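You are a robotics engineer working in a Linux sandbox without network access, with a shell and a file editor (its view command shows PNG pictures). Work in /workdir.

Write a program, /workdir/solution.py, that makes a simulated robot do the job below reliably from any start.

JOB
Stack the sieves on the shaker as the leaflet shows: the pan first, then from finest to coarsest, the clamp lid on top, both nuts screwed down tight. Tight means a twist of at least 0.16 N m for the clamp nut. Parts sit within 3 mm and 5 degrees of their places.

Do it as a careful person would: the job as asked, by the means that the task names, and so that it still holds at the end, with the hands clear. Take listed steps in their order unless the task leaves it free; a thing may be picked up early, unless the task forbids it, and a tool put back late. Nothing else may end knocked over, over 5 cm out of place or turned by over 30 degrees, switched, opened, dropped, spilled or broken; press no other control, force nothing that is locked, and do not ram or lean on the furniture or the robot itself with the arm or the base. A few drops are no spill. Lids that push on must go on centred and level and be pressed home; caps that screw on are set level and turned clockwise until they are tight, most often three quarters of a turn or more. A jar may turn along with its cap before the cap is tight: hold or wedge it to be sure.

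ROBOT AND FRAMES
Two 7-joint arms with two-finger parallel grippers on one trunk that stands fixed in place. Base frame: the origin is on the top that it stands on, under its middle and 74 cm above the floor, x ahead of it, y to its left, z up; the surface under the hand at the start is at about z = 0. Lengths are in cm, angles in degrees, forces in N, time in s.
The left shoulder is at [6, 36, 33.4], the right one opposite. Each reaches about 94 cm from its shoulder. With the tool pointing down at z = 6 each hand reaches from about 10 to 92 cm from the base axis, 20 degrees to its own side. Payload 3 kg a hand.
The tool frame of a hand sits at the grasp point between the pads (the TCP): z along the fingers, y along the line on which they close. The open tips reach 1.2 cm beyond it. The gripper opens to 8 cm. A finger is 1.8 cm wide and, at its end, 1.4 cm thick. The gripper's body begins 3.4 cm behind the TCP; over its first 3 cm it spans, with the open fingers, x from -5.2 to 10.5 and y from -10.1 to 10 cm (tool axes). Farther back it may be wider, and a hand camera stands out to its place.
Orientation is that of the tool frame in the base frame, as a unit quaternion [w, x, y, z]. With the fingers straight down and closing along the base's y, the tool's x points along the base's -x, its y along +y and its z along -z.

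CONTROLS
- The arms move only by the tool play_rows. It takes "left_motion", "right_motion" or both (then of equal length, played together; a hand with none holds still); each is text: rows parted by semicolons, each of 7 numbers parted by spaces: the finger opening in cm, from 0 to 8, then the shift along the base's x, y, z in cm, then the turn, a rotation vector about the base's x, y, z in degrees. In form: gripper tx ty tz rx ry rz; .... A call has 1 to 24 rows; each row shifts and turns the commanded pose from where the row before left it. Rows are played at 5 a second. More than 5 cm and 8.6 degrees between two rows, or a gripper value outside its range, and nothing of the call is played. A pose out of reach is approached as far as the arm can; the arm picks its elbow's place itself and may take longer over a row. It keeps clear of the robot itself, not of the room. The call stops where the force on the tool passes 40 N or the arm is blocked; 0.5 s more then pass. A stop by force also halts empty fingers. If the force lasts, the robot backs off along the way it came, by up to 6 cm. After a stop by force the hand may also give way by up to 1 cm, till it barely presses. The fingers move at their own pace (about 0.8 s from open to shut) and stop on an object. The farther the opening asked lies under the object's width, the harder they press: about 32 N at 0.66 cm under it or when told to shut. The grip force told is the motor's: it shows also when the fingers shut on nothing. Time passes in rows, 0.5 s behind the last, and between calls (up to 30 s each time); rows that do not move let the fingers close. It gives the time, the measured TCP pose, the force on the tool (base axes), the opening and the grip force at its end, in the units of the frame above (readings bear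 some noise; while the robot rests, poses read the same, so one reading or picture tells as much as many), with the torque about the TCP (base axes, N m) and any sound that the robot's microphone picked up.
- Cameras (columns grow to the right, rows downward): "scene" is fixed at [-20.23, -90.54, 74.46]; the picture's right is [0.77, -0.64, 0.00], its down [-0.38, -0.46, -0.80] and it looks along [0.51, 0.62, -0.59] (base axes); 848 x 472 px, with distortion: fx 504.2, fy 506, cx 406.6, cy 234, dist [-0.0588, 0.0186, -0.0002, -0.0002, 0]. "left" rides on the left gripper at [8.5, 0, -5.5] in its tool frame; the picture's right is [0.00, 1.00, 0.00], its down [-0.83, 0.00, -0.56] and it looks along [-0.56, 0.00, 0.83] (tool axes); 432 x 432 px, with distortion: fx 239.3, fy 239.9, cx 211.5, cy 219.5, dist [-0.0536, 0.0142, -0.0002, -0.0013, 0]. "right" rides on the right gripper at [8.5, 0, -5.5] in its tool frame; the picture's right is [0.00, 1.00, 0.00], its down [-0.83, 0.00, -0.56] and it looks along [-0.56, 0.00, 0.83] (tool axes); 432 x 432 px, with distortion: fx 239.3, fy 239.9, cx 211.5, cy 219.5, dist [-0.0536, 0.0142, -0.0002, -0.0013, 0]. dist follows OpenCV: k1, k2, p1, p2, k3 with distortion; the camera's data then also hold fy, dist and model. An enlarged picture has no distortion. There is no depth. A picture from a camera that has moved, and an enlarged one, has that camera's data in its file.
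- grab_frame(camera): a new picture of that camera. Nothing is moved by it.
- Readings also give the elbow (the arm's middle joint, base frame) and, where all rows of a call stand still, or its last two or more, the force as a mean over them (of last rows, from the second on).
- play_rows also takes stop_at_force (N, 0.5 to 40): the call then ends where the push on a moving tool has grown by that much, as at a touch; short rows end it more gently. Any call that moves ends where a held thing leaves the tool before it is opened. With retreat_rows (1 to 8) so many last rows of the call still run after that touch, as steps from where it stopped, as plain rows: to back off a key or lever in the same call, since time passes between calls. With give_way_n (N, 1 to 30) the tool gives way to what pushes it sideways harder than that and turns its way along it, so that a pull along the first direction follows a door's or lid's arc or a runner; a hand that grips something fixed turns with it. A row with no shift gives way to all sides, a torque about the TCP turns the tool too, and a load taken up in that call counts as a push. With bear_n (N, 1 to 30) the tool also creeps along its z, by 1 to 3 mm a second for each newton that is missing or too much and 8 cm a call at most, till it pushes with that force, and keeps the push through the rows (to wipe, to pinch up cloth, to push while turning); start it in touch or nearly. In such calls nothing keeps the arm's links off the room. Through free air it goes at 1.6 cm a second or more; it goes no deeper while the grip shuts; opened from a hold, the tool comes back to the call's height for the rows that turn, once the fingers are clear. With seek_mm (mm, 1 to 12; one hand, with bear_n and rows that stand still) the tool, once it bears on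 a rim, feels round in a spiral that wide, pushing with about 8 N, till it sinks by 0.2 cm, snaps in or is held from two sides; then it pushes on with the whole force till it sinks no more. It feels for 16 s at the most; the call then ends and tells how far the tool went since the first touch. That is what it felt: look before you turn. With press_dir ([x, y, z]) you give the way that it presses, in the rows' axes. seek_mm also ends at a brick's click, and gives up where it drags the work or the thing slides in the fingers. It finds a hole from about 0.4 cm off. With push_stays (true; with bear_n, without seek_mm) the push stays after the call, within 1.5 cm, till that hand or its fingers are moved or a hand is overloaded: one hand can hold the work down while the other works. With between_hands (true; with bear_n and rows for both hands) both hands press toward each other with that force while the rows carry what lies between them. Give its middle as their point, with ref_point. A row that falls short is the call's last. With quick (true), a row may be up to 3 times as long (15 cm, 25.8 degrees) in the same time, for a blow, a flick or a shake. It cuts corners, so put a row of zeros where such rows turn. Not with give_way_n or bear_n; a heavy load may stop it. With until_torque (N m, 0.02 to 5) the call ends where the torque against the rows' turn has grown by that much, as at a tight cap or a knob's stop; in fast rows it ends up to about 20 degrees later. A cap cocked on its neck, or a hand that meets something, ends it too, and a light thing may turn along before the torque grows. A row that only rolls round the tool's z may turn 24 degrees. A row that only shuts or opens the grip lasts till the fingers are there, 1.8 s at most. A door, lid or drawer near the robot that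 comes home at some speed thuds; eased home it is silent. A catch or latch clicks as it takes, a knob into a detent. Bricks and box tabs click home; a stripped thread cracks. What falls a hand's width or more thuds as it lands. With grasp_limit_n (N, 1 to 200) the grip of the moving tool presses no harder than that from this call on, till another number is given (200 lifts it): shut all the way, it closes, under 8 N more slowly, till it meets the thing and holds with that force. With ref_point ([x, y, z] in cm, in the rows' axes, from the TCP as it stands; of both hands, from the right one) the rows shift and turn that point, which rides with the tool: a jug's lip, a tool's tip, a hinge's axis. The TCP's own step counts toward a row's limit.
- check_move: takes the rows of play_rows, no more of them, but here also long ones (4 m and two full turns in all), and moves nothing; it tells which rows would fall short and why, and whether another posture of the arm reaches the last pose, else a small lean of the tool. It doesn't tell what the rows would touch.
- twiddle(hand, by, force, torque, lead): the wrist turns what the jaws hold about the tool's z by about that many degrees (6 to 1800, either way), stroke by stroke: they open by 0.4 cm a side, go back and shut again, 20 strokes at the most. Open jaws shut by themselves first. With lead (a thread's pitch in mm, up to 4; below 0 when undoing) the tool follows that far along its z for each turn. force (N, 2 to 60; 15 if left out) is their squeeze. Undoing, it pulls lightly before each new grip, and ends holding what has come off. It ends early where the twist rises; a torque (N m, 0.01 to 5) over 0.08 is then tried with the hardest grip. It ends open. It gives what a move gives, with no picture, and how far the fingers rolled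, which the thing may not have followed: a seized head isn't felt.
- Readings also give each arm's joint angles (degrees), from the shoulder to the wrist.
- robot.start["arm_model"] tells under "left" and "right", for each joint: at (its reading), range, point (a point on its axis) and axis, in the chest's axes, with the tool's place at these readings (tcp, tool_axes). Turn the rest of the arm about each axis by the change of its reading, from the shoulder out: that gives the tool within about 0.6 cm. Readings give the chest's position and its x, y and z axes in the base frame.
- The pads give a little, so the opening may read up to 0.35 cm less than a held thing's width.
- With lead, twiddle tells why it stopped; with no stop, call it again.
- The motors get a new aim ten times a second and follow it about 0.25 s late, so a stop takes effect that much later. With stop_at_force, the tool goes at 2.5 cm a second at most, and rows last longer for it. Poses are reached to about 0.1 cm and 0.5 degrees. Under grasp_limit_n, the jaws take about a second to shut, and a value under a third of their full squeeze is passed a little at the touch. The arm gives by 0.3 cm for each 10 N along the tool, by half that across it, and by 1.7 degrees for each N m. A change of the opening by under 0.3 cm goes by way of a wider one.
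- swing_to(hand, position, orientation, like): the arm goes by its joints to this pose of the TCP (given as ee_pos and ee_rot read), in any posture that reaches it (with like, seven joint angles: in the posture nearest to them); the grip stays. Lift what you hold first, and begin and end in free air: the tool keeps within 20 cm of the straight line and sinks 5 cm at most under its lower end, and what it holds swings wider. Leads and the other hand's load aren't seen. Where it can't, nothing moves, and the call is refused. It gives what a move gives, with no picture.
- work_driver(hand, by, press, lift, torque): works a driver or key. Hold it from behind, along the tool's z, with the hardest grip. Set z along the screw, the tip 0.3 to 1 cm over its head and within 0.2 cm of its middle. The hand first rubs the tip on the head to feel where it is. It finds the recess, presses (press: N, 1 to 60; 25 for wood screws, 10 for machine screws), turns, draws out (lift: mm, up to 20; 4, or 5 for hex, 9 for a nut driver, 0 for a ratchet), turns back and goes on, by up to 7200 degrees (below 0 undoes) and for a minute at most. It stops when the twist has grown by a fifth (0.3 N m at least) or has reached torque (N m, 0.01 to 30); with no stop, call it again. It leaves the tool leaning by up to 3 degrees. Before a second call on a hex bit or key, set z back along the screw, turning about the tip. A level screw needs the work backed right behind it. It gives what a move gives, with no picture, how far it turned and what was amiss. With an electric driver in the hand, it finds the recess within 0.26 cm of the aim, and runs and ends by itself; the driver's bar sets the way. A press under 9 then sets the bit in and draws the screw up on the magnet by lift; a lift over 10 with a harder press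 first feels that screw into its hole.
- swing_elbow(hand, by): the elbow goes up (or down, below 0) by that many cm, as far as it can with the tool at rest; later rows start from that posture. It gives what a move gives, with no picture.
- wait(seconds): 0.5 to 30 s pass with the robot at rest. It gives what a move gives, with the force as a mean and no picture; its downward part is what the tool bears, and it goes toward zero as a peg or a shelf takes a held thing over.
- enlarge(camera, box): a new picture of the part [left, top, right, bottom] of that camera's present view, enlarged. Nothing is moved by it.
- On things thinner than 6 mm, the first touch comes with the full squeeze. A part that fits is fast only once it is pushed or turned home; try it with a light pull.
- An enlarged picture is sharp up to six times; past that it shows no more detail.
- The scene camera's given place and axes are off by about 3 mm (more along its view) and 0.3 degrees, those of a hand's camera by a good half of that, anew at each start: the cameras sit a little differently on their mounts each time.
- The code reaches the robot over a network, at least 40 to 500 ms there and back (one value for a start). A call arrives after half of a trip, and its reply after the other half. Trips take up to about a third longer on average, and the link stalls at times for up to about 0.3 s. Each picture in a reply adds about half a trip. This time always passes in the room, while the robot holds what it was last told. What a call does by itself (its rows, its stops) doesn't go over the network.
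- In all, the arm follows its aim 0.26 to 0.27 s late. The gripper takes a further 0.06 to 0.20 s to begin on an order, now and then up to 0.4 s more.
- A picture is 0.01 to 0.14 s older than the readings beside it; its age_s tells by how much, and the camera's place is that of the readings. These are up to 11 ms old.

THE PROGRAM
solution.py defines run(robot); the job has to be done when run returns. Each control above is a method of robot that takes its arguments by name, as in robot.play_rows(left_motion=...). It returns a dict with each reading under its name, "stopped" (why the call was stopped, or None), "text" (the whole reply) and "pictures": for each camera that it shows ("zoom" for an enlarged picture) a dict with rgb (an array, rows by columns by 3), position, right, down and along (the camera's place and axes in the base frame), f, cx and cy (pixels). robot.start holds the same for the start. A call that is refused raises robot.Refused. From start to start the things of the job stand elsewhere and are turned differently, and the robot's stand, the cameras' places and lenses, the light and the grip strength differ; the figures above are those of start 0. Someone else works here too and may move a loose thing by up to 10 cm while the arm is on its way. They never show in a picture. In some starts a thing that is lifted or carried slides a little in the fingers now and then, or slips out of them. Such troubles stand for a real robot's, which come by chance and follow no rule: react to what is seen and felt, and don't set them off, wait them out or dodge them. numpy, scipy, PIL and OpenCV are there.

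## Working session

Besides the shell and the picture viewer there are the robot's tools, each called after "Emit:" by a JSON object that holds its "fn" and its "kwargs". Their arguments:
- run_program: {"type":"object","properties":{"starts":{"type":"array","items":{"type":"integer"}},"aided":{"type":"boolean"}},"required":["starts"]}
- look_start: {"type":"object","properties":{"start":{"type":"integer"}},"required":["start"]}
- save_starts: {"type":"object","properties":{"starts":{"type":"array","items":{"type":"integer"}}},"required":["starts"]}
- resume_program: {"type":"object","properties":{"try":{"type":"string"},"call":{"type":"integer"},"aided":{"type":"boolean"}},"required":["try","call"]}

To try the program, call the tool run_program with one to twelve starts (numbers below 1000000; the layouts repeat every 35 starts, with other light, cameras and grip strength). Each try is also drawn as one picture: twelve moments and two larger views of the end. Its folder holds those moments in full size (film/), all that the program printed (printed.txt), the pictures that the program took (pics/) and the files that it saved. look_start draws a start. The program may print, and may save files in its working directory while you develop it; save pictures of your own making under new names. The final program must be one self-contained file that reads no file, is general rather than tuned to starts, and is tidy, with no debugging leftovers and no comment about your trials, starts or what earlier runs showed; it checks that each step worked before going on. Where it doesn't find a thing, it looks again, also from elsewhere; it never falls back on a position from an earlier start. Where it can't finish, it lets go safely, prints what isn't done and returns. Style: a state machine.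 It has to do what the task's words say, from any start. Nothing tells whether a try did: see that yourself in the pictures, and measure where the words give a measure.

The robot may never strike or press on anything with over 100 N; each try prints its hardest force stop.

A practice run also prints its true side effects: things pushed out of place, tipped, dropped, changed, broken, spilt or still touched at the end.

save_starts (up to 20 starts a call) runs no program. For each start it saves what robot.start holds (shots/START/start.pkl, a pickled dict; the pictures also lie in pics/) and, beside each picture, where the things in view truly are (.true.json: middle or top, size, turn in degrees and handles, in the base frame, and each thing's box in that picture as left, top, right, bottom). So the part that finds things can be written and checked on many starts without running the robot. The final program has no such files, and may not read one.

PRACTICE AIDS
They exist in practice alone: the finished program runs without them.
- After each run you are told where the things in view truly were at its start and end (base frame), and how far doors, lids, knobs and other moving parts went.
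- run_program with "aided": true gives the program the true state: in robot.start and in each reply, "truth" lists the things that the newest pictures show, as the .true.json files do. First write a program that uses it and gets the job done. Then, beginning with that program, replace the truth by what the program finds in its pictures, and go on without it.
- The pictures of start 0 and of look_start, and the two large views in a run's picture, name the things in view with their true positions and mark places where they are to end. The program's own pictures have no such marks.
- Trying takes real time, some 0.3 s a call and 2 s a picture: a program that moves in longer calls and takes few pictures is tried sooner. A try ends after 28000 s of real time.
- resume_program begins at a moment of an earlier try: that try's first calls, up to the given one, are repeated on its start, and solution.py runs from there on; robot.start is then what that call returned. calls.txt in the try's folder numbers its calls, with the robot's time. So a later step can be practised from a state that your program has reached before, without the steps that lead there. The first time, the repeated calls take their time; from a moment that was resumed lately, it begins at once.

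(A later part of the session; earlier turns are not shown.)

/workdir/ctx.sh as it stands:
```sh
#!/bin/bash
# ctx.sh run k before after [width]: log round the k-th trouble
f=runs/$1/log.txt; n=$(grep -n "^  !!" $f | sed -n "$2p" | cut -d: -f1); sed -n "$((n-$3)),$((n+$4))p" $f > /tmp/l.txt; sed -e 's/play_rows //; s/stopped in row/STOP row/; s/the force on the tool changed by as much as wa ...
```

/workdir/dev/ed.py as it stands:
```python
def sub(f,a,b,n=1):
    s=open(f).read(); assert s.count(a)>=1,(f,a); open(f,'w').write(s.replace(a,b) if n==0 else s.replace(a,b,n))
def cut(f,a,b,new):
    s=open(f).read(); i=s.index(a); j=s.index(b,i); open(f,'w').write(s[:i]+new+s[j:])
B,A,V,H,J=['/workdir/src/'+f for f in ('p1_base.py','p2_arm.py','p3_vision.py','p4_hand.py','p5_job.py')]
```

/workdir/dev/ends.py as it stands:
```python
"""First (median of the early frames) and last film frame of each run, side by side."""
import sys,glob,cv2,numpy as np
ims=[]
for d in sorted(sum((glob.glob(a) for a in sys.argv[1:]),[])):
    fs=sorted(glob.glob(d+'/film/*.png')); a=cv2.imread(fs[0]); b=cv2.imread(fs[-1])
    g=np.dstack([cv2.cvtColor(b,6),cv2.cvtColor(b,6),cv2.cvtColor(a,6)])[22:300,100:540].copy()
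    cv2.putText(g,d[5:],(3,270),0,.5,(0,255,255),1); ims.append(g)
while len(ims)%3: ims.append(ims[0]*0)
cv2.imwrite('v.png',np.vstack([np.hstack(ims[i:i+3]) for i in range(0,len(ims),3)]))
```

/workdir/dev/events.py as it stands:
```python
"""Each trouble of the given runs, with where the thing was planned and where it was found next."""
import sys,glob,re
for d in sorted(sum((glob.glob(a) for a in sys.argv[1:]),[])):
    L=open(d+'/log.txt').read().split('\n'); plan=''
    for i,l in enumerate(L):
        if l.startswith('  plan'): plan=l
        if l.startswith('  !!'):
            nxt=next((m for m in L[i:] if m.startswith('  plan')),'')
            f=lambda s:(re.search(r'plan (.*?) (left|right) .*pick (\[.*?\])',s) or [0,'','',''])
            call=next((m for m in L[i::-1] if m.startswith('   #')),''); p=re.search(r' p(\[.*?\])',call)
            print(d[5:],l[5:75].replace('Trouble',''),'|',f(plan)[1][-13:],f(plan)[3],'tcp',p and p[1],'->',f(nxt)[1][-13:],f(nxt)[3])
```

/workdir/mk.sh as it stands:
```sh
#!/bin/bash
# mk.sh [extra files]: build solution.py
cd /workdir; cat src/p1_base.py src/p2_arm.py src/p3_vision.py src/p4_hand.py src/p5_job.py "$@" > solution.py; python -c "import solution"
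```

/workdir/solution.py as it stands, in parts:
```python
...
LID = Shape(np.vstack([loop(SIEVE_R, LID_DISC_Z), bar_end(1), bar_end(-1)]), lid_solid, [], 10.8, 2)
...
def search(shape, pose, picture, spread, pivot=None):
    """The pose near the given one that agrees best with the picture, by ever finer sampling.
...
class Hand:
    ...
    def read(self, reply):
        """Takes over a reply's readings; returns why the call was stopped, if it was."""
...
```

Emit:
{"fn": "run_program", "kwargs": {"starts": [129,131,132,135,138,139,125,128,200,186,175,206]}}

```text
start 129: the program ran to its end; ended at 1189 s after 603 calls; force stops 0; side effects: none; picture: runs/048_start129/film.png
truly, at the start (base frame, cm): sieve pan middle [21.3, -4.6, 1.9], turned 146.0 degrees; finest sieve middle [23.9, 41.5, 1.9], turned -136.0 degrees; fine sieve middle [44.4, -19.0, 1.9], turned -34.0 degrees; coarse sieve middle [20.4, 22.8, 1.9], turned 19.0 degrees; coarsest sieve middle [20.7, -26.1, 1.9], turned -69.0 degrees; clamp lid middle [42.6, 38.1, 2.1], turned -92.0 degrees; clamp nut middle [57.4, -45.2, 1.0], turned 46.0 degrees; clamp nut middle [32.3, -29.9, 1.0], turned -73.0 degrees; leaflet middle [66.3, 4.3, 13.3], turned -91.0 degrees
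truly, at the end (base frame, cm): sieve pan middle [35.0, 5.1, 7.2], turned -128.0 degrees; finest sieve middle [35.0, 5.1, 10.2], turned 155.0 degrees; fine sieve middle [35.0, 5.0, 13.2], turned -149.0 degrees; coarse sieve middle [35.0, 5.0, 16.2], turned -92.0 degrees; coarsest sieve middle [35.1, 5.0, 19.2], turned 30.0 degrees; clamp lid middle [35.1, 5.0, 22.4], turned -90.0 degrees; clamp nut middle [34.8, 13.8, 23.4], turned -172.0 degrees; clamp nut middle [35.0, -3.6, 23.4], turned 85.0 degrees
GRASP: the pan is not in the fingers
The stack is built and clamped.

start 131: the program ran to its end; ended at 1329 s after 734 calls; force stops 0; side effects: none; picture: runs/048_start131/film.png
truly, at the start (base frame, cm): sieve pan middle [19.6, -7.4, 1.9], turned -9.0 degrees; finest sieve middle [28.2, 41.6, 1.9], turned -81.0 degrees; fine sieve middle [48.4, -15.0, 1.9], turned -102.0 degrees; coarse sieve middle [19.9, 24.4, 1.9], turned -90.0 degrees; coarsest sieve middle [25.6, -28.2, 1.9], turned -179.0 degrees; clamp lid middle [47.7, 25.7, 2.1], turned 103.0 degrees; clamp nut middle [29.0, -43.8, 1.0], turned 113.0 degrees; clamp nut middle [38.3, -34.2, 1.0], turned -125.0 degrees; leaflet middle [67.2, 6.1, 13.3], turned -90.0 degrees
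truly, at the end (base frame, cm): sieve pan middle [35.0, 5.1, 7.2], turned -91.0 degrees; finest sieve middle [35.0, 5.1, 10.2], turned -107.0 degrees; fine sieve middle [34.9, 5.0, 13.2], turned -128.0 degrees; coarse sieve middle [35.0, 5.0, 16.2], turned 156.0 degrees; coarsest sieve middle [35.0, 4.9, 19.2], turned -29.0 degrees; clamp lid middle [35.0, 4.9, 22.4], turned 90.0 degrees; clamp nut middle [34.8, 13.9, 23.4], turned 157.0 degrees; clamp nut middle [34.9, -3.6, 23.4], turned 116.0 degrees
GRASP: the sieve with wires 1.6 mm apart is not where it was
GRASP: the left hand did not get through: the held thing left the tool
GRASP: the lid is not in the fingers
GRASP: the right hand did not get through: the held thing left the tool
The stack is built and clamped.

start 132: the program ran to its end; ended at 1321 s after 701 calls; force stops 0; side effects: none; picture: runs/048_start132/film.png
truly, at the start (base frame, cm): sieve pan middle [27.0, -18.2, 1.9], turned -141.0 degrees; finest sieve middle [28.2, 47.6, 1.9], turned 72.0 degrees; fine sieve middle [47.2, -15.6, 1.9], turned 176.0 degrees; coarse sieve middle [20.0, 1.9, 1.9], turned -58.0 degrees; coarsest sieve middle [27.2, -34.7, 1.9], turned 68.0 degrees; clamp lid middle [27.2, 26.7, 2.1], turned -170.0 degrees; clamp nut middle [32.9, -48.3, 1.0], turned 68.0 degrees; clamp nut middle [59.1, -33.3, 1.0], turned 117.0 degrees; leaflet middle [66.9, 5.4, 13.3], turned -90.0 degrees
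truly, at the end (base frame, cm): sieve pan middle [35.1, 4.9, 7.2], turned -114.0 degrees; finest sieve middle [35.0, 5.0, 10.2], turned -113.0 degrees; fine sieve middle [35.0, 5.1, 13.2], turned 91.0 degrees; coarse sieve middle [35.0, 5.0, 16.2], turned 23.0 degrees; coarsest sieve middle [35.1, 5.0, 19.2], turned -134.0 degrees; clamp lid middle [35.0, 5.0, 22.4], turned -90.0 degrees; clamp nut middle [35.1, -3.7, 23.4], turned 44.0 degrees; clamp nut middle [34.9, 14.0, 23.4], turned 116.0 degrees
GRASP: the left hand did not get through: the held thing left the tool
GRASP: the sieve with wires 3.0 mm apart is not in the fingers
CARRY: the right hand did not get through: the held thing left the tool
The stack is built and clamped.

start 135: the program ran to its end; ended at 1008 s after 533 calls; force stops 0; side effects: none; picture: runs/048_start135/film.png
truly, at the start (base frame, cm): finest sieve middle [24.8, 48.7, 1.9], turned 3.0 degrees; fine sieve middle [45.9, -19.3, 1.9], turned -138.0 degrees; coarse sieve middle [20.0, 17.4, 1.9], turned -131.0 degrees; coarsest sieve middle [23.7, -30.8, 1.9], turned 50.0 degrees; clamp lid middle [44.9, 31.8, 2.1], turned 88.0 degrees; clamp nut middle [48.7, 0.0, 1.0], turned 57.0 degrees; clamp nut middle [44.9, -36.8, 1.0], turned -7.0 degrees; leaflet middle [66.9, 5.0, 13.3], turned -90.0 degrees
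truly, at the end (base frame, cm): sieve pan middle [35.0, 5.0, 7.2], turned 142.0 degrees; finest sieve middle [35.0, 5.0, 10.2], turned -62.0 degrees; fine sieve middle [35.0, 5.0, 13.2], turned 122.0 degrees; coarse sieve middle [35.0, 5.0, 16.2], turned 176.0 degrees; coarsest sieve middle [35.0, 5.0, 19.2], turned -144.0 degrees; clamp lid middle [35.0, 5.0, 22.4], turned 90.0 degrees; clamp nut middle [35.0, 13.6, 23.4], turned -79.0 degrees; clamp nut middle [34.9, -3.6, 23.4], turned 119.0 degrees
The stack is built and clamped.

start 138: the program ran to its end; ended at 1148 s after 553 calls; force stops 0; side effects: none; picture: runs/048_start138/film.png
truly, at the start (base frame, cm): sieve pan middle [16.7, 9.3, 1.9], turned -4.0 degrees; finest sieve middle [27.8, 58.0, 1.9], turned -141.0 degrees; fine sieve middle [43.9, -5.6, 1.9], turned -157.0 degrees; coarse sieve middle [31.5, 35.5, 1.9], turned 9.0 degrees; coarsest sieve middle [26.2, -27.2, 1.9], turned -30.0 degrees; clamp lid middle [46.4, 41.2, 2.1], turned 84.0 degrees; clamp nut middle [47.1, -21.1, 1.0], turned -112.0 degrees; clamp nut middle [43.8, -27.9, 1.0], turned 166.0 degrees; leaflet middle [67.4, 18.3, 13.3], turned -90.0 degrees
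truly, at the end (base frame, cm): sieve pan middle [35.0, 15.0, 7.2], turned 111.0 degrees; finest sieve middle [35.1, 15.0, 10.2], turned 150.0 degrees; fine sieve middle [35.1, 15.0, 13.2], turned -136.0 degrees; coarse sieve middle [35.0, 14.9, 16.2], turned 18.0 degrees; coarsest sieve middle [35.0, 14.9, 19.2], turned -111.0 degrees; clamp lid middle [35.1, 15.0, 22.4], turned 90.0 degrees; clamp nut middle [35.1, 24.0, 23.4], turned 64.0 degrees; clamp nut middle [34.9, 6.3, 23.4], turned 137.0 degrees
GRASP: the right hand did not get through: the held thing left the tool
The stack is built and clamped.

start 139: the program ran to its end; ended at 1121 s after 490 calls; force stops 0; side effects: none; picture: runs/048_start139/film.png
truly, at the start (base frame, cm): sieve pan middle [23.8, -16.5, 1.9], turned -116.0 degrees; finest sieve middle [33.3, 48.2, 1.9], turned 35.0 degrees; fine sieve middle [41.1, -22.1, 1.9], turned 165.0 degrees; coarse sieve middle [20.6, 21.6, 1.9], turned -140.0 degrees; coarsest sieve middle [29.2, -41.0, 1.9], turned -165.0 degrees; clamp lid middle [52.4, 39.2, 2.1], turned -80.0 degrees; clamp nut middle [39.5, -32.8, 1.0], turned 78.0 degrees; clamp nut middle [41.6, -51.4, 1.0], turned -86.0 degrees; leaflet middle [66.9, 5.0, 13.3], turned -90.0 degrees
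truly, at the end (base frame, cm): sieve pan middle [35.1, 5.0, 7.2], turned -76.0 degrees; finest sieve middle [35.0, 5.1, 10.2], turned -151.0 degrees; fine sieve middle [35.0, 5.1, 13.2], turned -56.0 degrees; coarse sieve middle [35.0, 5.0, 16.2], turned 106.0 degrees; coarsest sieve middle [35.0, 4.9, 19.2], turned -100.0 degrees; clamp lid middle [35.0, 4.9, 22.4], turned 90.0 degrees; clamp nut middle [35.1, 13.7, 23.4], turned -48.0 degrees; clamp nut middle [34.9, -3.6, 23.4], turned 122.0 degrees
The stack is built and clamped.

start 125: the program ran to its end; ended at 1118 s after 600 calls; force stops 0; side effects: none; picture: runs/048_start125/film.png
truly, at the start (base frame, cm): sieve pan middle [19.4, -5.3, 1.9], turned -151.0 degrees; finest sieve middle [24.9, 47.2, 1.9], turned -54.0 degrees; fine sieve middle [45.7, -19.6, 1.9], turned 129.0 degrees; coarse sieve middle [16.3, 17.2, 1.9], turned 169.0 degrees; coarsest sieve middle [20.3, -21.4, 1.9], turned -75.0 degrees; clamp lid middle [46.9, 41.9, 2.1], turned 118.0 degrees; clamp nut middle [48.2, 7.1, 1.0], turned -7.0 degrees; clamp nut middle [52.2, -37.0, 1.0], turned 68.0 degrees; leaflet middle [66.9, 5.0, 13.3], turned -90.0 degrees
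truly, at the end (base frame, cm): sieve pan middle [35.0, 5.0, 7.2], turned -82.0 degrees; finest sieve middle [35.0, 5.0, 10.2], turned -135.0 degrees; fine sieve middle [35.0, 4.9, 13.2], turned 30.0 degrees; coarse sieve middle [35.0, 4.9, 16.2], turned -101.0 degrees; coarsest sieve middle [35.0, 5.0, 19.2], turned -178.0 degrees; clamp lid middle [35.0, 4.9, 22.4], turned 90.0 degrees; clamp nut middle [35.0, 13.6, 23.4], turned -100.0 degrees; clamp nut middle [34.8, -3.8, 23.4], turned -172.0 degrees
GRASP: the left hand did not get through: the held thing left the tool
GRASP: the left hand did not get through: the held thing left the tool
The stack is built and clamped.

start 128: the program ran to its end; ended at 936 s after 503 calls; force stops 0; side effects: none; picture: runs/048_start128/film.png
truly, at the start (base frame, cm): sieve pan middle [38.6, 0.0, 1.9], turned 148.0 degrees; finest sieve middle [16.8, 64.5, 1.9], turned 96.0 degrees; fine sieve middle [43.7, 21.1, 1.9], turned -170.0 degrees; coarse sieve middle [32.2, 41.1, 1.9], turned -162.0 degrees; coarsest sieve middle [22.1, -20.0, 1.9], turned 165.0 degrees; clamp lid middle [44.3, 56.5, 2.1], turned -3.0 degrees; clamp nut middle [36.4, -16.6, 1.0], turned 85.0 degrees; clamp nut middle [43.5, -23.0, 1.0], turned 97.0 degrees; leaflet middle [62.5, 20.8, 13.3], turned -90.0 degrees
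truly, at the end (base frame, cm): sieve pan middle [30.0, 20.1, 7.2], turned 113.0 degrees; finest sieve middle [30.0, 20.0, 10.2], turned -59.0 degrees; fine sieve middle [29.9, 20.0, 13.2], turned 125.0 degrees; coarse sieve middle [30.0, 19.9, 16.2], turned 178.0 degrees; coarsest sieve middle [30.0, 20.0, 19.2], turned 95.0 degrees; clamp lid middle [30.1, 19.9, 22.4], turned -90.0 degrees; clamp nut middle [30.2, 28.8, 23.4], turned 8.0 degrees; clamp nut middle [29.8, 11.3, 23.4], turned 152.0 degrees
The stack is built and clamped.

start 200: the program ran to its end; ended at 1209 s after 647 calls; force stops 0; side effects: none; picture: runs/048_start200/film.png
truly, at the start (base frame, cm): sieve pan middle [14.8, -20.4, 1.9], turned 5.0 degrees; finest sieve middle [18.5, 49.8, 1.9], turned -61.0 degrees; fine sieve middle [35.7, -19.1, 1.9], turned -95.0 degrees; coarse sieve middle [23.0, 28.2, 1.9], turned 152.0 degrees; coarsest sieve middle [28.2, -34.6, 1.9], turned 173.0 degrees; clamp lid middle [41.3, 45.0, 2.1], turned 104.0 degrees; clamp nut middle [50.6, -24.0, 1.0], turned -144.0 degrees; clamp nut middle [7.1, -4.7, 1.0], turned -177.0 degrees; leaflet middle [60.0, 2.3, 13.3], turned -92.0 degrees
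truly, at the end (base frame, cm): sieve pan middle [30.1, 4.9, 7.2], turned 89.0 degrees; finest sieve middle [30.0, 4.9, 10.2], turned -68.0 degrees; fine sieve middle [30.0, 5.0, 13.2], turned -76.0 degrees; coarse sieve middle [30.1, 4.9, 16.2], turned 113.0 degrees; coarsest sieve middle [30.0, 4.9, 19.2], turned 118.0 degrees; clamp lid middle [30.0, 4.9, 22.4], turned -90.0 degrees; clamp nut middle [30.1, 14.0, 23.4], turned 64.0 degrees; clamp nut middle [30.0, -4.0, 23.4], turned -100.0 degrees
GRASP: the pan is not where it was
The stack is built and clamped.

start 186: the program ran to its end; ended at 1173 s after 614 calls; force stops 0; side effects: none; picture: runs/048_start186/film.png
truly, at the start (base frame, cm): sieve pan middle [26.2, -13.3, 1.9], turned 31.0 degrees; finest sieve middle [23.5, 38.4, 1.9], turned 85.0 degrees; fine sieve middle [54.1, -18.5, 1.9], turned -175.0 degrees; coarse sieve middle [10.0, 17.9, 1.9], turned 48.0 degrees; coarsest sieve middle [32.2, -32.7, 1.9], turned 172.0 degrees; clamp lid middle [40.7, 34.5, 2.1], turned 89.0 degrees; clamp nut middle [11.0, -9.1, 1.0], turned -153.0 degrees; clamp nut middle [44.4, 3.4, 1.0], turned 50.0 degrees; leaflet middle [60.0, 15.3, 13.3], turned -87.0 degrees
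truly, at the end (base frame, cm): sieve pan middle [30.0, 4.9, 7.2], turned -23.0 degrees; finest sieve middle [30.0, 5.0, 10.2], turned 65.0 degrees; fine sieve middle [30.0, 5.0, 13.2], turned 114.0 degrees; coarse sieve middle [30.1, 4.9, 16.2], turned 88.0 degrees; coarsest sieve middle [30.0, 5.0, 19.2], turned 102.0 degrees; clamp lid middle [30.0, 4.9, 22.4], turned 90.0 degrees; clamp nut middle [30.2, 13.8, 23.4], turned 12.0 degrees; clamp nut middle [30.1, -3.9, 23.4], turned -44.0 degrees
The stack is built and clamped.

start 175: the program ran to its end; ended at 1161 s after 527 calls; force stops 0; side effects: none; picture: runs/048_start175/film.png
truly, at the start (base frame, cm): sieve pan middle [19.5, -21.3, 1.9], turned -130.0 degrees; finest sieve middle [28.7, 24.0, 1.9], turned 113.0 degrees; fine sieve middle [43.4, -34.3, 1.9], turned 100.0 degrees; coarsest sieve middle [18.7, -54.2, 1.9], turned 140.0 degrees; clamp lid middle [50.0, 15.2, 2.1], turned 68.0 degrees; clamp nut middle [46.3, -61.0, 1.0], turned 87.0 degrees; clamp nut middle [45.4, -46.8, 1.0], turned -25.0 degrees; leaflet middle [63.5, -23.4, 13.3], turned -94.0 degrees
truly, at the end (base frame, cm): sieve pan middle [35.0, -15.0, 7.2], turned 0.0 degrees; finest sieve middle [35.1, -14.9, 10.2], turned -179.0 degrees; fine sieve middle [35.0, -14.9, 13.2], turned -177.0 degrees; coarse sieve middle [35.0, -14.9, 16.2], turned 51.0 degrees; coarsest sieve middle [35.1, -15.0, 19.2], turned -40.0 degrees; clamp lid middle [35.1, -15.1, 22.4], turned -90.0 degrees; clamp nut middle [34.9, -23.7, 23.4], turned 136.0 degrees; clamp nut middle [35.0, -6.0, 23.4], turned 80.0 degrees
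The stack is built and clamped.

start 206: the program ran to its end; ended at 1146 s after 521 calls; force stops 0; side effects: none; picture: runs/048_start206/film.png
truly, at the start (base frame, cm): sieve pan middle [36.2, -12.9, 1.9], turned 103.0 degrees; finest sieve middle [27.9, 52.8, 1.9], turned 39.0 degrees; fine sieve middle [15.3, 7.4, 1.9], turned -84.0 degrees; coarse sieve middle [22.1, 32.2, 1.9], turned 104.0 degrees; coarsest sieve middle [31.0, -32.2, 1.9], turned -32.0 degrees; clamp lid middle [60.0, 48.6, 2.1], turned -84.0 degrees; clamp nut middle [34.6, -0.2, 1.0], turned 173.0 degrees; clamp nut middle [59.3, -17.9, 1.0], turned 4.0 degrees; leaflet middle [56.0, 10.7, 13.3], turned -85.0 degrees
truly, at the end (base frame, cm): sieve pan middle [35.0, 15.0, 7.2], turned -147.0 degrees; finest sieve middle [35.0, 15.1, 10.2], turned -16.0 degrees; fine sieve middle [35.0, 15.0, 13.2], turned 12.0 degrees; coarse sieve middle [35.0, 15.0, 16.2], turned 113.0 degrees; coarsest sieve middle [35.0, 15.0, 19.2], turned -101.0 degrees; clamp lid middle [35.1, 15.0, 22.4], turned 90.0 degrees; clamp nut middle [34.9, 23.6, 23.4], turned -116.0 degrees; clamp nut middle [35.2, 6.3, 23.4], turned 28.0 degrees
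The stack is built and clamped.
```

```bash
cd /workdir && python dev/events.py 'runs/048*' | sed 's/ hand did not get through: the held thing//' | cut -c1-190; ./ctx.sh 048_start131 3 7 1 140; python - <<'E'
import glob,re,collections
C=collections.Counter()
for f in glob.glob('/workdir/runs/048*/log.txt'):
    for m in re.finditer(r'fit measure_grip LID.*\n\s+grip (\[.*?\]) (\[.*?\]) w (\S+)',open(f).read()): C[round(float(m[3]),1)]+=1
print(C)
E
rm -rf /tmp/src_048 && cp -r src /tmp/src_048; ./mk.sh; rm -f log.txt; awk 'length>100{print FILENAME": "FNR": "length}' solution.py; python -m pyflakes solution.py 2>&1 | head -5; python - <<'E'
import re,ast
s=open('/workdir/solution.py').read(); t=ast.parse(s); names=set()
for n in ast.walk(t):
    if isinstance(n,(ast.FunctionDef,ast.ClassDef)): names.add(n.name)
    if isinstance(n,ast.Name) and isinstance(n.ctx,ast.Store): names.add(n.id)
    if isinstance(n,ast.Attribute) and isinstance(n.ctx,ast.Store): names.add(n.attr)
    if isinstance(n,ast.arg): names.add(n.arg)
print('once only:',[n for n in names if len(re.findall(r'\b'+n+r'\b',s))<2]); print(len(s.split('\n')),'lines')
print([l.strip()[:70] for l in s.split('\n') if re.search(r'open\(|pickle|truth|trial|debug|print\(|\bruns?\b',l)])
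E
python dev/ends.py 'runs/048*'; python -c "
import cv2
im=cv2.imread('/workdir/v.png'); cv2.imwrite('/workdir/v.png',cv2.resize(im,None,fx=.6,fy=.6,interpolation=cv2.INTER_AREA))"
```

```text
048_start125 grasp ('the left left  | 11.1 mm apart [ 20.37 -21.44   0.  ] tcp [21.72, -16.62, 11.96] -> 10.5 mm apart [ 20.43 -18.22   0.  ]
048_start125 grasp ('the left left  | nut [48. 24.  0.] tcp [47.83, 24.14, 8.39] -> nut [50.36 23.14  0.  ]
048_start129 grasp ('the pan is not in the fingers') | pan [21.2  -4.61  0.  ] tcp [19.94, -9.41, 11.9] -> pan [ 17.92 -11.26   0.  ]
048_start131 grasp ('the sieve with wires 1.6 mm apart is not where it was') |  1.6 mm apart [28.11 41.45  0.  ] tcp [29.4, 46.41, 6.39] ->  1.6 mm apart [19.7  45.75  0.  ]
048_start131 grasp ('the left left  |  1.6 mm apart [32. 32.  0.] tcp [37.02, 33.1, 9.13] ->  1.6 mm apart [31.84 32.01  0.  ]
048_start131 grasp ('the lid is not in the fingers') | lid [47.68 25.64  0.  ] tcp [47.8, 25.78, 12.67] -> lid [47.52 25.64  0.  ]
048_start131 grasp ('the right left | nut [ 44. -44.   0.] tcp [44.0, -44.14, 7.34] -> nut [ 45.17 -44.25   0.  ]
048_start132 grasp ('the left left  |  1.6 mm apart [28.24 47.79  0.  ] tcp [31.89, 51.17, 8.67] ->  1.6 mm apart [28.31 47.44  0.  ]
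048_start132 grasp ('the sieve with wires 3.0 mm apart is not in the fingers |  3.0 mm apart [ 47.18 -15.61   0.  ] tcp [42.35, -16.84, 11.8] ->  3.0 mm apart [ 38.11 -17.19   0.  ]
048_start132 carry ('the right left |  3.0 mm apart [ 38.11 -17.19   0.  ] tcp [54.56, -15.89, 23.85] ->  3.0 mm apart [ 53.02 -12.58   0.  ]
048_start138 grasp ('the right left | nut [ 43.94 -27.84   0.  ] tcp [43.99, -27.96, 7.32] -> nut [ 43.78 -26.61   0.  ]
048_start200 grasp ('the pan is not where it was') | pan [ 14.99 -20.34   0.  ] tcp [14.74, -15.41, 6.35] -> pan [ 23.31 -23.26   0.  ]

 #470 608s l p[47.75,25.78,3.62] F[0.2,1.0,0.3] T[0.01,0.02,-0.03] w5.02 q[-42,31,46,152,5,1,95]   err [-0. 0.02 -0.02] [-0.23 -0.01 -0.35]
 #471 610s l p[47.74,25.79,3.61] F[0.3,-0.4,0.1] T[0.02,0.07,0.02] w2.2 q[-42,31,46,152,5,1,95] 
 fit measure_grip LID [47.78 25.64 0.17] moved [ 0.04 -0.02 0.15] tilt 0.1 yaw 102 q 0.85
 grip [-1.26 -0.04 3.23] [ 0.09 -0.14 -0.01] w 2.2 score 0
 #474 614s l p[47.8,25.78,12.67] F[0.6,-0.8,-0.4] T[-0.04,0.02,-0.01] w0.01 q[-73,19,79,156,10,14,97]   err [ 0.05 -0.02 0.05] [ 0.04 -0.17 
 !! grasp Trouble('the lid is not in the fingers')
 pick [47.74 25.7 0. ] r[ 0. 0. 102.4]

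Counter({2.2: 87})
python3.13: No module named pyflakes
once only: ['__call__', '__mul__']
1557 lines
['grid = np.minimum(power, np.rot90(power))       # wires run both ways;', 'def run(self, state=State.SURVEY):', 'print(f"{state.name}: {trouble}")', 'print("Not done: " + ", ".join(rest) if rest else "The stack is built ', 'def run(robot):', 'Job(robot).run()']
```

View /workdir/v.png

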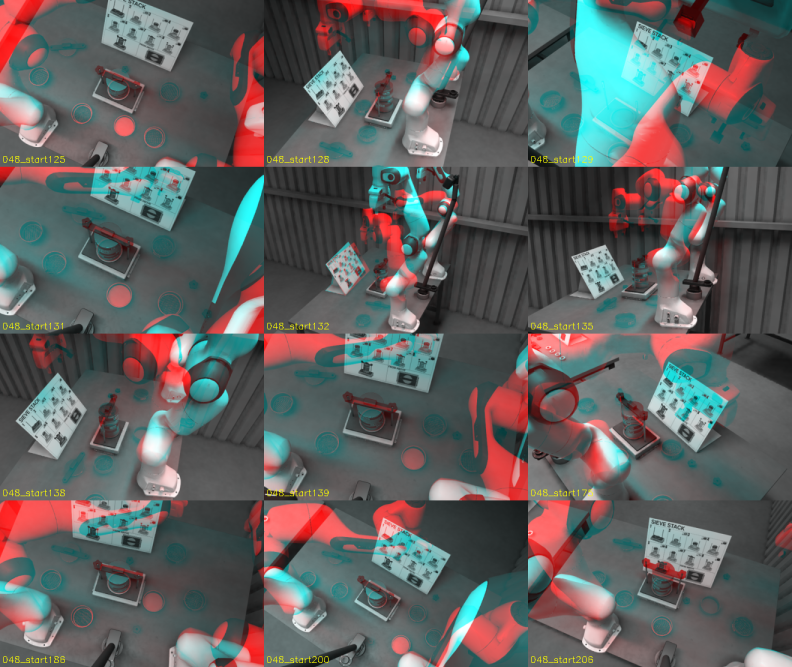

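```bash
cd /workdir && grep -n -A14 '^CARRY_TILT' solution.py | head -8; sed -n '/    def choose/,/    def approach/p' solution.py
```

```text
678:CARRY_TILT = 55             # how far the tool may lean while it carries something
679-HOVER, LOW_HOVER = 9.0, 3.5     # how far above its grip the hand looks at a thing
680-
681-
682-def finger_balls(opening):
683-    return [[0, side * (opening / 2 + y), z, radius] for side in (1, -1)
684-            for y, z, radius in ((0.7, 0.3, 1.1), (1.5, -2.0, 1.5))]
685-
    def choose(self):
        """Picks the next thing and plans its way; if need be, by way of a better spot."""
        if self.troubles > PATIENCE:
            return State.PARK
        if not self.loose:
            if not self.first_nut:
                return State.PARK
            (self.thing, self.plan), self.first_nut = self.first_nut, None
            return State.REACH_NUT
        order = [kind.name for kind in KINDS]
        self.thing = min(self.loose, key=lambda thing: (order.index(thing.kind.name), thing.pitch))
        kind, spots = self.thing.kind, self.free_spots(self.thing.pose.p)
        goals = [spot * kind.righting for spot in spots] if kind.righting else [None]
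        just_moved = self.plan and not self.plan.final
        for limit in EFFORTS[1:] if just_moved else EFFORTS:
            direct = self.plans(self.thing.pose, kind.leans, goals, limit)
            detours = (plan for plan in self.plans(self.thing.pose, DETOUR_LEANS, spots, limit)
                       if any(self.plans(plan.place, kind.leans, goals, max(limit, EFFORTS[1]))))
            self.plan = next(itertools.chain(direct, detours), None)
            if self.plan:
                return State.APPROACH
        raise Trouble(f"neither arm can take the {self.thing.name} to its place")

    def approach(self):
```

```bash
cd /workdir && python - <<'E'
exec(open('dev/ed.py').read())
sub(H,"CARRY_TILT = 55             # how","CARRY_TILT = 55                 # how")
E
./mk.sh && awk 'length>100' solution.py | wc -l && tail -4 solution.py && md5sum solution.py && cp solution.py /tmp/solution_final.py
```

```text
0


def run(robot):
    Job(robot).run()
3651faaf848c65a46c53facd970789cc  solution.py
```

Emit:
{"fn": "run_program", "kwargs": {"starts": [1003,2417,3580,4691,5208,6375,7744,8129,9962,12345,54321,777001]}}

```text
start 1003: the program ran to its end; ended at 1000 s after 504 calls; force stops 0; side effects: none; picture: runs/049_start1003/film.png
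truly, at the start (base frame, cm): sieve pan middle [38.6, 0.0, 1.9], turned 148.0 degrees; finest sieve middle [16.8, 64.5, 1.9], turned 96.0 degrees; fine sieve middle [43.7, 21.1, 1.9], turned -170.0 degrees; coarse sieve middle [32.2, 41.1, 1.9], turned -162.0 degrees; coarsest sieve middle [22.1, -20.0, 1.9], turned 165.0 degrees; clamp lid middle [44.3, 56.5, 2.1], turned -3.0 degrees; clamp nut middle [36.4, -16.6, 1.0], turned 85.0 degrees; clamp nut middle [43.5, -23.0, 1.0], turned 97.0 degrees; leaflet middle [62.5, 20.8, 13.3], turned -90.0 degrees
truly, at the end (base frame, cm): sieve pan middle [30.1, 19.9, 7.2], turned 114.0 degrees; finest sieve middle [30.0, 20.0, 10.2], turned -59.0 degrees; fine sieve middle [30.0, 19.9, 13.2], turned 124.0 degrees; coarse sieve middle [30.0, 19.9, 16.2], turned 178.0 degrees; coarsest sieve middle [30.0, 19.9, 19.2], turned 95.0 degrees; clamp lid middle [30.1, 19.9, 22.4], turned -90.0 degrees; clamp nut middle [30.2, 28.9, 23.4], turned 24.0 degrees; clamp nut middle [30.2, 11.1, 23.4], turned -28.0 degrees
The stack is built and clamped.

start 2417: the program ran to its end; ended at 1059 s after 549 calls; force stops 0; side effects: none; picture: runs/049_start2417/film.png
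truly, at the start (base frame, cm): sieve pan middle [32.3, -12.9, 1.9], turned 56.0 degrees; finest sieve middle [19.9, 41.9, 1.9], turned 110.0 degrees; fine sieve middle [47.4, -20.5, 1.9], turned 82.0 degrees; coarse sieve middle [14.9, 22.3, 1.9], turned -95.0 degrees; coarsest sieve middle [27.3, -37.7, 1.9], turned 162.0 degrees; clamp lid middle [44.8, 26.0, 2.1], turned -58.0 degrees; clamp nut middle [38.7, -38.9, 1.0], turned 44.0 degrees; clamp nut middle [45.8, -3.1, 1.0], turned 170.0 degrees; leaflet middle [66.9, 5.0, 13.3], turned -90.0 degrees
truly, at the end (base frame, cm): sieve pan middle [35.0, 4.9, 7.2], turned 36.0 degrees; finest sieve middle [35.0, 5.0, 10.2], turned 14.0 degrees; fine sieve middle [35.0, 5.0, 13.2], turned -33.0 degrees; coarse sieve middle [35.0, 5.0, 16.2], turned -3.0 degrees; coarsest sieve middle [35.0, 4.9, 19.2], turned 71.0 degrees; clamp lid middle [35.0, 5.0, 22.4], turned -90.0 degrees; clamp nut middle [35.1, -3.9, 23.4], turned -43.0 degrees; clamp nut middle [35.0, 14.0, 23.4], turned 101.0 degrees
The stack is built and clamped.

start 3580: the program ran to its end; ended at 979 s after 520 calls; force stops 0; side effects: none; picture: runs/049_start3580/film.png
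truly, at the start (base frame, cm): sieve pan middle [20.5, 2.6, 1.9], turned 8.0 degrees; finest sieve middle [18.3, 21.8, 1.9], turned -137.0 degrees; fine sieve middle [49.3, -10.8, 1.9], turned -94.0 degrees; coarse sieve middle [26.8, 39.0, 1.9], turned -179.0 degrees; coarsest sieve middle [20.5, -18.7, 1.9], turned -135.0 degrees; clamp lid middle [48.0, 47.8, 2.1], turned 90.0 degrees; clamp nut middle [42.3, -25.9, 1.0], turned 153.0 degrees; clamp nut middle [32.6, -28.8, 1.0], turned -85.0 degrees; leaflet middle [66.8, 21.3, 13.3], turned -91.0 degrees
truly, at the end (base frame, cm): sieve pan middle [35.0, 15.0, 7.2], turned -107.0 degrees; finest sieve middle [35.0, 15.1, 10.2], turned -57.0 degrees; fine sieve middle [35.0, 15.0, 13.2], turned -159.0 degrees; coarse sieve middle [35.0, 14.9, 16.2], turned 176.0 degrees; coarsest sieve middle [35.0, 14.8, 19.2], turned 46.0 degrees; clamp lid middle [35.0, 14.9, 22.4], turned -90.0 degrees; clamp nut middle [34.9, 6.3, 23.4], turned 133.0 degrees; clamp nut middle [34.8, 23.8, 23.4], turned -172.0 degrees
GRASP: the sieve with wires 11.5 mm apart is not where it was
The stack is built and clamped.

start 4691: the program ran to its end; ended at 1157 s after 682 calls; force stops 0; side effects: none; picture: runs/049_start4691/film.png
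truly, at the start (base frame, cm): sieve pan middle [22.6, -5.8, 1.9], turned -95.0 degrees; finest sieve middle [18.5, 51.0, 1.9], turned -80.0 degrees; fine sieve middle [37.6, -12.4, 1.9], turned -55.0 degrees; coarse sieve middle [18.4, 23.3, 1.9], turned -46.0 degrees; coarsest sieve middle [20.9, -24.9, 1.9], turned 92.0 degrees; clamp lid middle [36.5, 47.0, 2.1], turned -90.0 degrees; clamp nut middle [47.6, 1.3, 1.0], turned -125.0 degrees; clamp nut middle [51.3, -26.2, 1.0], turned 109.0 degrees; leaflet middle [67.1, 14.3, 13.3], turned -91.0 degrees
truly, at the end (base frame, cm): sieve pan middle [35.0, 15.0, 7.2], turned -14.0 degrees; finest sieve middle [35.0, 15.0, 10.2], turned 162.0 degrees; fine sieve middle [35.0, 15.0, 13.2], turned 101.0 degrees; coarse sieve middle [35.0, 15.0, 16.2], turned 44.0 degrees; coarsest sieve middle [35.0, 14.9, 19.2], turned 24.0 degrees; clamp lid middle [35.0, 15.0, 22.4], turned 90.0 degrees; clamp nut middle [34.8, 23.9, 23.4], turned 160.0 degrees; clamp nut middle [35.0, 6.4, 23.4], turned 101.0 degrees
GRASP: the right hand did not get through: the held thing left the tool
The stack is built and clamped.

start 5208: the program ran to its end; ended at 1388 s after 820 calls; force stops 0; side effects: none; picture: runs/049_start5208/film.png
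truly, at the start (base frame, cm): sieve pan middle [18.4, -12.5, 1.9], turned 58.0 degrees; finest sieve middle [16.8, 49.1, 1.9], turned -88.0 degrees; fine sieve middle [37.4, -14.7, 1.9], turned -94.0 degrees; coarse sieve middle [26.8, 29.8, 1.9], turned 83.0 degrees; coarsest sieve middle [25.7, -41.7, 1.9], turned -175.0 degrees; clamp lid middle [43.1, 38.3, 2.1], turned 91.0 degrees; clamp nut middle [34.1, -29.1, 1.0], turned 136.0 degrees; clamp nut middle [43.4, 3.7, 1.0], turned 98.0 degrees; leaflet middle [59.4, 5.0, 13.3], turned -91.0 degrees
truly, at the end (base frame, cm): sieve pan middle [30.0, 10.0, 7.2], turned -77.0 degrees; finest sieve middle [29.9, 10.0, 10.2], turned -16.0 degrees; fine sieve middle [29.9, 10.0, 13.2], turned 45.0 degrees; coarse sieve middle [29.9, 10.0, 16.2], turned 107.0 degrees; coarsest sieve middle [30.0, 10.0, 19.2], turned -6.0 degrees; clamp lid middle [30.0, 10.0, 22.4], turned -90.0 degrees; clamp nut middle [30.2, 1.3, 23.4], turned 38.0 degrees; clamp nut middle [30.2, 18.8, 23.4], turned 8.0 degrees
GRASP: the pan is not in the fingers
GRASP: the right hand did not get through: the held thing left the tool
GRASP: the left hand did not get through: the held thing left the tool
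The stack is built and clamped.

start 6375: the program ran to its end; ended at 1057 s after 553 calls; force stops 0; side effects: none; picture: runs/049_start6375/film.png
truly, at the start (base frame, cm): sieve pan middle [14.1, 1.6, 1.9], turned 117.0 degrees; finest sieve middle [27.2, 56.8, 1.9], turned 145.0 degrees; fine sieve middle [44.5, -7.3, 1.9], turned -30.0 degrees; coarse sieve middle [29.9, 32.1, 1.9], turned -103.0 degrees; coarsest sieve middle [18.2, -14.0, 1.9], turned 113.0 degrees; clamp lid middle [46.9, 40.6, 2.1], turned -95.0 degrees; clamp nut middle [44.4, -19.2, 1.0], turned -180.0 degrees; clamp nut middle [34.1, -21.0, 1.0], turned -120.0 degrees; leaflet middle [66.2, 10.2, 13.3], turned -90.0 degrees
truly, at the end (base frame, cm): sieve pan middle [35.1, 10.0, 7.2], turned -148.0 degrees; finest sieve middle [35.0, 10.1, 10.2], turned 92.0 degrees; fine sieve middle [35.0, 10.1, 13.2], turned -4.0 degrees; coarse sieve middle [35.1, 10.0, 16.2], turned -137.0 degrees; coarsest sieve middle [35.1, 10.0, 19.2], turned 135.0 degrees; clamp lid middle [35.1, 10.0, 22.4], turned 90.0 degrees; clamp nut middle [34.9, 18.6, 23.4], turned -117.0 degrees; clamp nut middle [34.8, 1.2, 23.4], turned -171.0 degrees
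GRASP: the sieve with wires 3.0 mm apart is not where it was
The stack is built and clamped.

start 7744: the program ran to its end; ended at 1107 s after 594 calls; force stops 0; side effects: none; picture: runs/049_start7744/film.png
truly, at the start (base frame, cm): sieve pan middle [21.7, -2.9, 1.9], turned 111.0 degrees; finest sieve middle [33.2, 45.3, 1.9], turned -35.0 degrees; fine sieve middle [44.1, -8.0, 1.9], turned 42.0 degrees; coarsest sieve middle [29.8, -28.5, 1.9], turned 173.0 degrees; clamp lid middle [55.5, 50.7, 2.1], turned -79.0 degrees; clamp nut middle [53.5, -26.3, 1.0], turned -43.0 degrees; clamp nut middle [32.2, -2.4, 1.0], turned 177.0 degrees; leaflet middle [67.0, 14.2, 13.3], turned -89.0 degrees
truly, at the end (base frame, cm): sieve pan middle [35.0, 15.0, 7.2], turned -170.0 degrees; finest sieve middle [34.9, 15.0, 10.2], turned -73.0 degrees; fine sieve middle [35.0, 15.0, 13.2], turned 170.0 degrees; coarse sieve middle [35.0, 15.0, 16.2], turned -114.0 degrees; coarsest sieve middle [35.0, 14.9, 19.2], turned 117.0 degrees; clamp lid middle [35.0, 15.0, 22.4], turned -90.0 degrees; clamp nut middle [35.0, 6.0, 23.4], turned -80.0 degrees; clamp nut middle [34.8, 23.7, 23.4], turned -152.0 degrees
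The stack is built and clamped.

start 8129: the program ran to its end; ended at 1171 s after 549 calls; force stops 0; side effects: none; picture: runs/049_start8129/film.png
truly, at the start (base frame, cm): sieve pan middle [21.7, -2.9, 1.9], turned 111.0 degrees; finest sieve middle [33.2, 45.3, 1.9], turned -35.0 degrees; fine sieve middle [44.1, -8.0, 1.9], turned 42.0 degrees; coarse sieve middle [12.2, 15.4, 1.9], turned -157.0 degrees; coarsest sieve middle [29.8, -28.5, 1.9], turned 173.0 degrees; clamp lid middle [55.5, 50.8, 2.1], turned -79.0 degrees; clamp nut middle [53.5, -26.2, 1.0], turned -43.0 degrees; clamp nut middle [32.2, -2.4, 1.0], turned 177.0 degrees; leaflet middle [67.0, 14.2, 13.3], turned -89.0 degrees
truly, at the end (base frame, cm): sieve pan middle [35.0, 14.9, 7.2], turned -169.0 degrees; finest sieve middle [35.0, 15.0, 10.2], turned -73.0 degrees; fine sieve middle [35.1, 14.9, 13.2], turned 168.0 degrees; coarse sieve middle [35.0, 14.9, 16.2], turned -116.0 degrees; coarsest sieve middle [35.0, 14.9, 19.2], turned 117.0 degrees; clamp lid middle [35.1, 14.9, 22.4], turned -90.0 degrees; clamp nut middle [34.9, 23.6, 23.4], turned -115.0 degrees; clamp nut middle [34.8, 6.1, 23.4], turned -151.0 degrees
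The stack is built and clamped.

start 9962: the program ran to its end; ended at 1228 s after 535 calls; force stops 0; side effects: none; picture: runs/049_start9962/film.png
truly, at the start (base frame, cm): sieve pan middle [24.1, -12.5, 1.9], turned -145.0 degrees; finest sieve middle [35.4, 50.4, 1.9], turned -3.0 degrees; fine sieve middle [47.1, -24.3, 1.9], turned -120.0 degrees; coarse sieve middle [20.5, 19.0, 1.9], turned -77.0 degrees; coarsest sieve middle [31.2, -30.9, 1.9], turned -88.0 degrees; clamp lid middle [38.3, 31.8, 2.1], turned -89.0 degrees; clamp nut middle [40.4, -38.1, 1.0], turned 93.0 degrees; leaflet middle [62.8, 8.2, 13.3], turned -91.0 degrees
truly, at the end (base frame, cm): sieve pan middle [35.0, 5.0, 7.2], turned -136.0 degrees; finest sieve middle [35.0, 5.1, 10.2], turned 156.0 degrees; fine sieve middle [35.0, 5.0, 13.2], turned 35.0 degrees; coarse sieve middle [35.0, 5.0, 16.2], turned 40.0 degrees; coarsest sieve middle [35.0, 5.0, 19.2], turned 44.0 degrees; clamp lid middle [35.0, 5.1, 22.4], turned -90.0 degrees; clamp nut middle [34.9, -4.0, 23.4], turned -114.0 degrees; clamp nut middle [34.9, 13.7, 23.4], turned -135.0 degrees
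The stack is built and clamped.

start 12345: the program ran to its end; ended at 1149 s after 628 calls; force stops 0; side effects: none; picture: runs/049_start12345/film.png
truly, at the start (base frame, cm): sieve pan middle [14.7, -20.4, 1.9], turned 5.0 degrees; finest sieve middle [18.5, 49.8, 1.9], turned -61.0 degrees; fine sieve middle [35.7, -19.2, 1.9], turned -95.0 degrees; coarse sieve middle [23.0, 28.2, 1.9], turned 152.0 degrees; coarsest sieve middle [28.2, -34.6, 1.9], turned 173.0 degrees; clamp lid middle [41.3, 45.0, 2.1], turned 104.0 degrees; clamp nut middle [50.6, -24.0, 1.0], turned -144.0 degrees; clamp nut middle [7.1, -4.7, 1.0], turned -177.0 degrees; leaflet middle [60.0, 2.3, 13.3], turned -92.0 degrees
truly, at the end (base frame, cm): sieve pan middle [30.0, 4.9, 7.2], turned -76.0 degrees; finest sieve middle [29.9, 4.9, 10.2], turned -91.0 degrees; fine sieve middle [30.0, 5.0, 13.2], turned -73.0 degrees; coarse sieve middle [30.1, 5.0, 16.2], turned 114.0 degrees; coarsest sieve middle [30.0, 4.9, 19.2], turned 118.0 degrees; clamp lid middle [30.1, 5.0, 22.4], turned 90.0 degrees; clamp nut middle [30.1, 13.7, 23.4], turned -44.0 degrees; clamp nut middle [30.0, -4.0, 23.4], turned -100.0 degrees
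The stack is built and clamped.

start 54321: the program ran to its end; ended at 1021 s after 538 calls; force stops 0; side effects: none; picture: runs/049_start54321/film.png
truly, at the start (base frame, cm): sieve pan middle [22.6, -5.8, 1.9], turned -95.0 degrees; finest sieve middle [18.5, 51.1, 1.9], turned -80.0 degrees; fine sieve middle [37.6, -12.4, 1.9], turned -55.0 degrees; coarse sieve middle [18.4, 23.3, 1.9], turned -46.0 degrees; coarsest sieve middle [20.9, -24.9, 1.9], turned 92.0 degrees; clamp lid middle [36.5, 47.0, 2.1], turned -90.0 degrees; clamp nut middle [47.6, 1.3, 1.0], turned -125.0 degrees; clamp nut middle [51.3, -26.2, 1.0], turned 109.0 degrees; leaflet middle [67.1, 14.3, 13.3], turned -91.0 degrees
truly, at the end (base frame, cm): sieve pan middle [35.0, 14.9, 7.2], turned -15.0 degrees; finest sieve middle [35.0, 15.0, 10.2], turned -120.0 degrees; fine sieve middle [35.0, 15.0, 13.2], turned 100.0 degrees; coarse sieve middle [35.0, 15.0, 16.2], turned 41.0 degrees; coarsest sieve middle [35.1, 14.9, 19.2], turned 24.0 degrees; clamp lid middle [35.0, 14.9, 22.4], turned -90.0 degrees; clamp nut middle [34.8, 6.1, 23.4], turned -151.0 degrees; clamp nut middle [34.9, 23.6, 23.4], turned -116.0 degrees
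The stack is built and clamped.

start 777001: the program ran to its end; ended at 1040 s after 532 calls; force stops 0; side effects: none; picture: runs/049_start777001/film.png
truly, at the start (base frame, cm): sieve pan middle [22.6, -5.8, 1.9], turned -95.0 degrees; finest sieve middle [18.5, 51.1, 1.9], turned -80.0 degrees; fine sieve middle [37.6, -12.4, 1.9], turned -55.0 degrees; coarse sieve middle [18.4, 23.3, 1.9], turned -46.0 degrees; coarsest sieve middle [20.9, -24.9, 1.9], turned 92.0 degrees; clamp lid middle [36.5, 47.0, 2.1], turned -90.0 degrees; clamp nut middle [47.6, 1.3, 1.0], turned -125.0 degrees; clamp nut middle [51.3, -26.2, 1.0], turned 109.0 degrees; leaflet middle [67.1, 14.3, 13.3], turned -91.0 degrees
truly, at the end (base frame, cm): sieve pan middle [35.0, 14.9, 7.2], turned -44.0 degrees; finest sieve middle [35.0, 14.9, 10.2], turned -164.0 degrees; fine sieve middle [35.0, 15.0, 13.2], turned 101.0 degrees; coarse sieve middle [35.0, 15.0, 16.2], turned 41.0 degrees; coarsest sieve middle [35.0, 14.9, 19.2], turned 24.0 degrees; clamp lid middle [35.1, 15.0, 22.4], turned -90.0 degrees; clamp nut middle [34.8, 6.1, 23.4], turned -156.0 degrees; clamp nut middle [34.8, 23.7, 23.4], turned -152.0 degrees
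The stack is built and clamped.
```

```bash
cd /workdir && python dev/ends.py 'runs/049*' && python -c "
import cv2
im=cv2.imread('v.png'); cv2.imwrite('v.png',cv2.resize(im,None,fx=.7,fy=.7,interpolation=cv2.INTER_AREA))
im=cv2.imread('runs/049_start5208/film.png'); cv2.imwrite('v2.png',im[600:])"; md5sum solution.py runs/049_start*/solution.py | cut -c1-32 | sort | uniq -c; grep -c twiddle runs/049*/calls.txt | cut -d: -f2 | tr '\n' ' '
```

```text
     13 3651faaf848c65a46c53facd970789cc
7 7 7 7 7 7 7 7 7 7 7 7 
```

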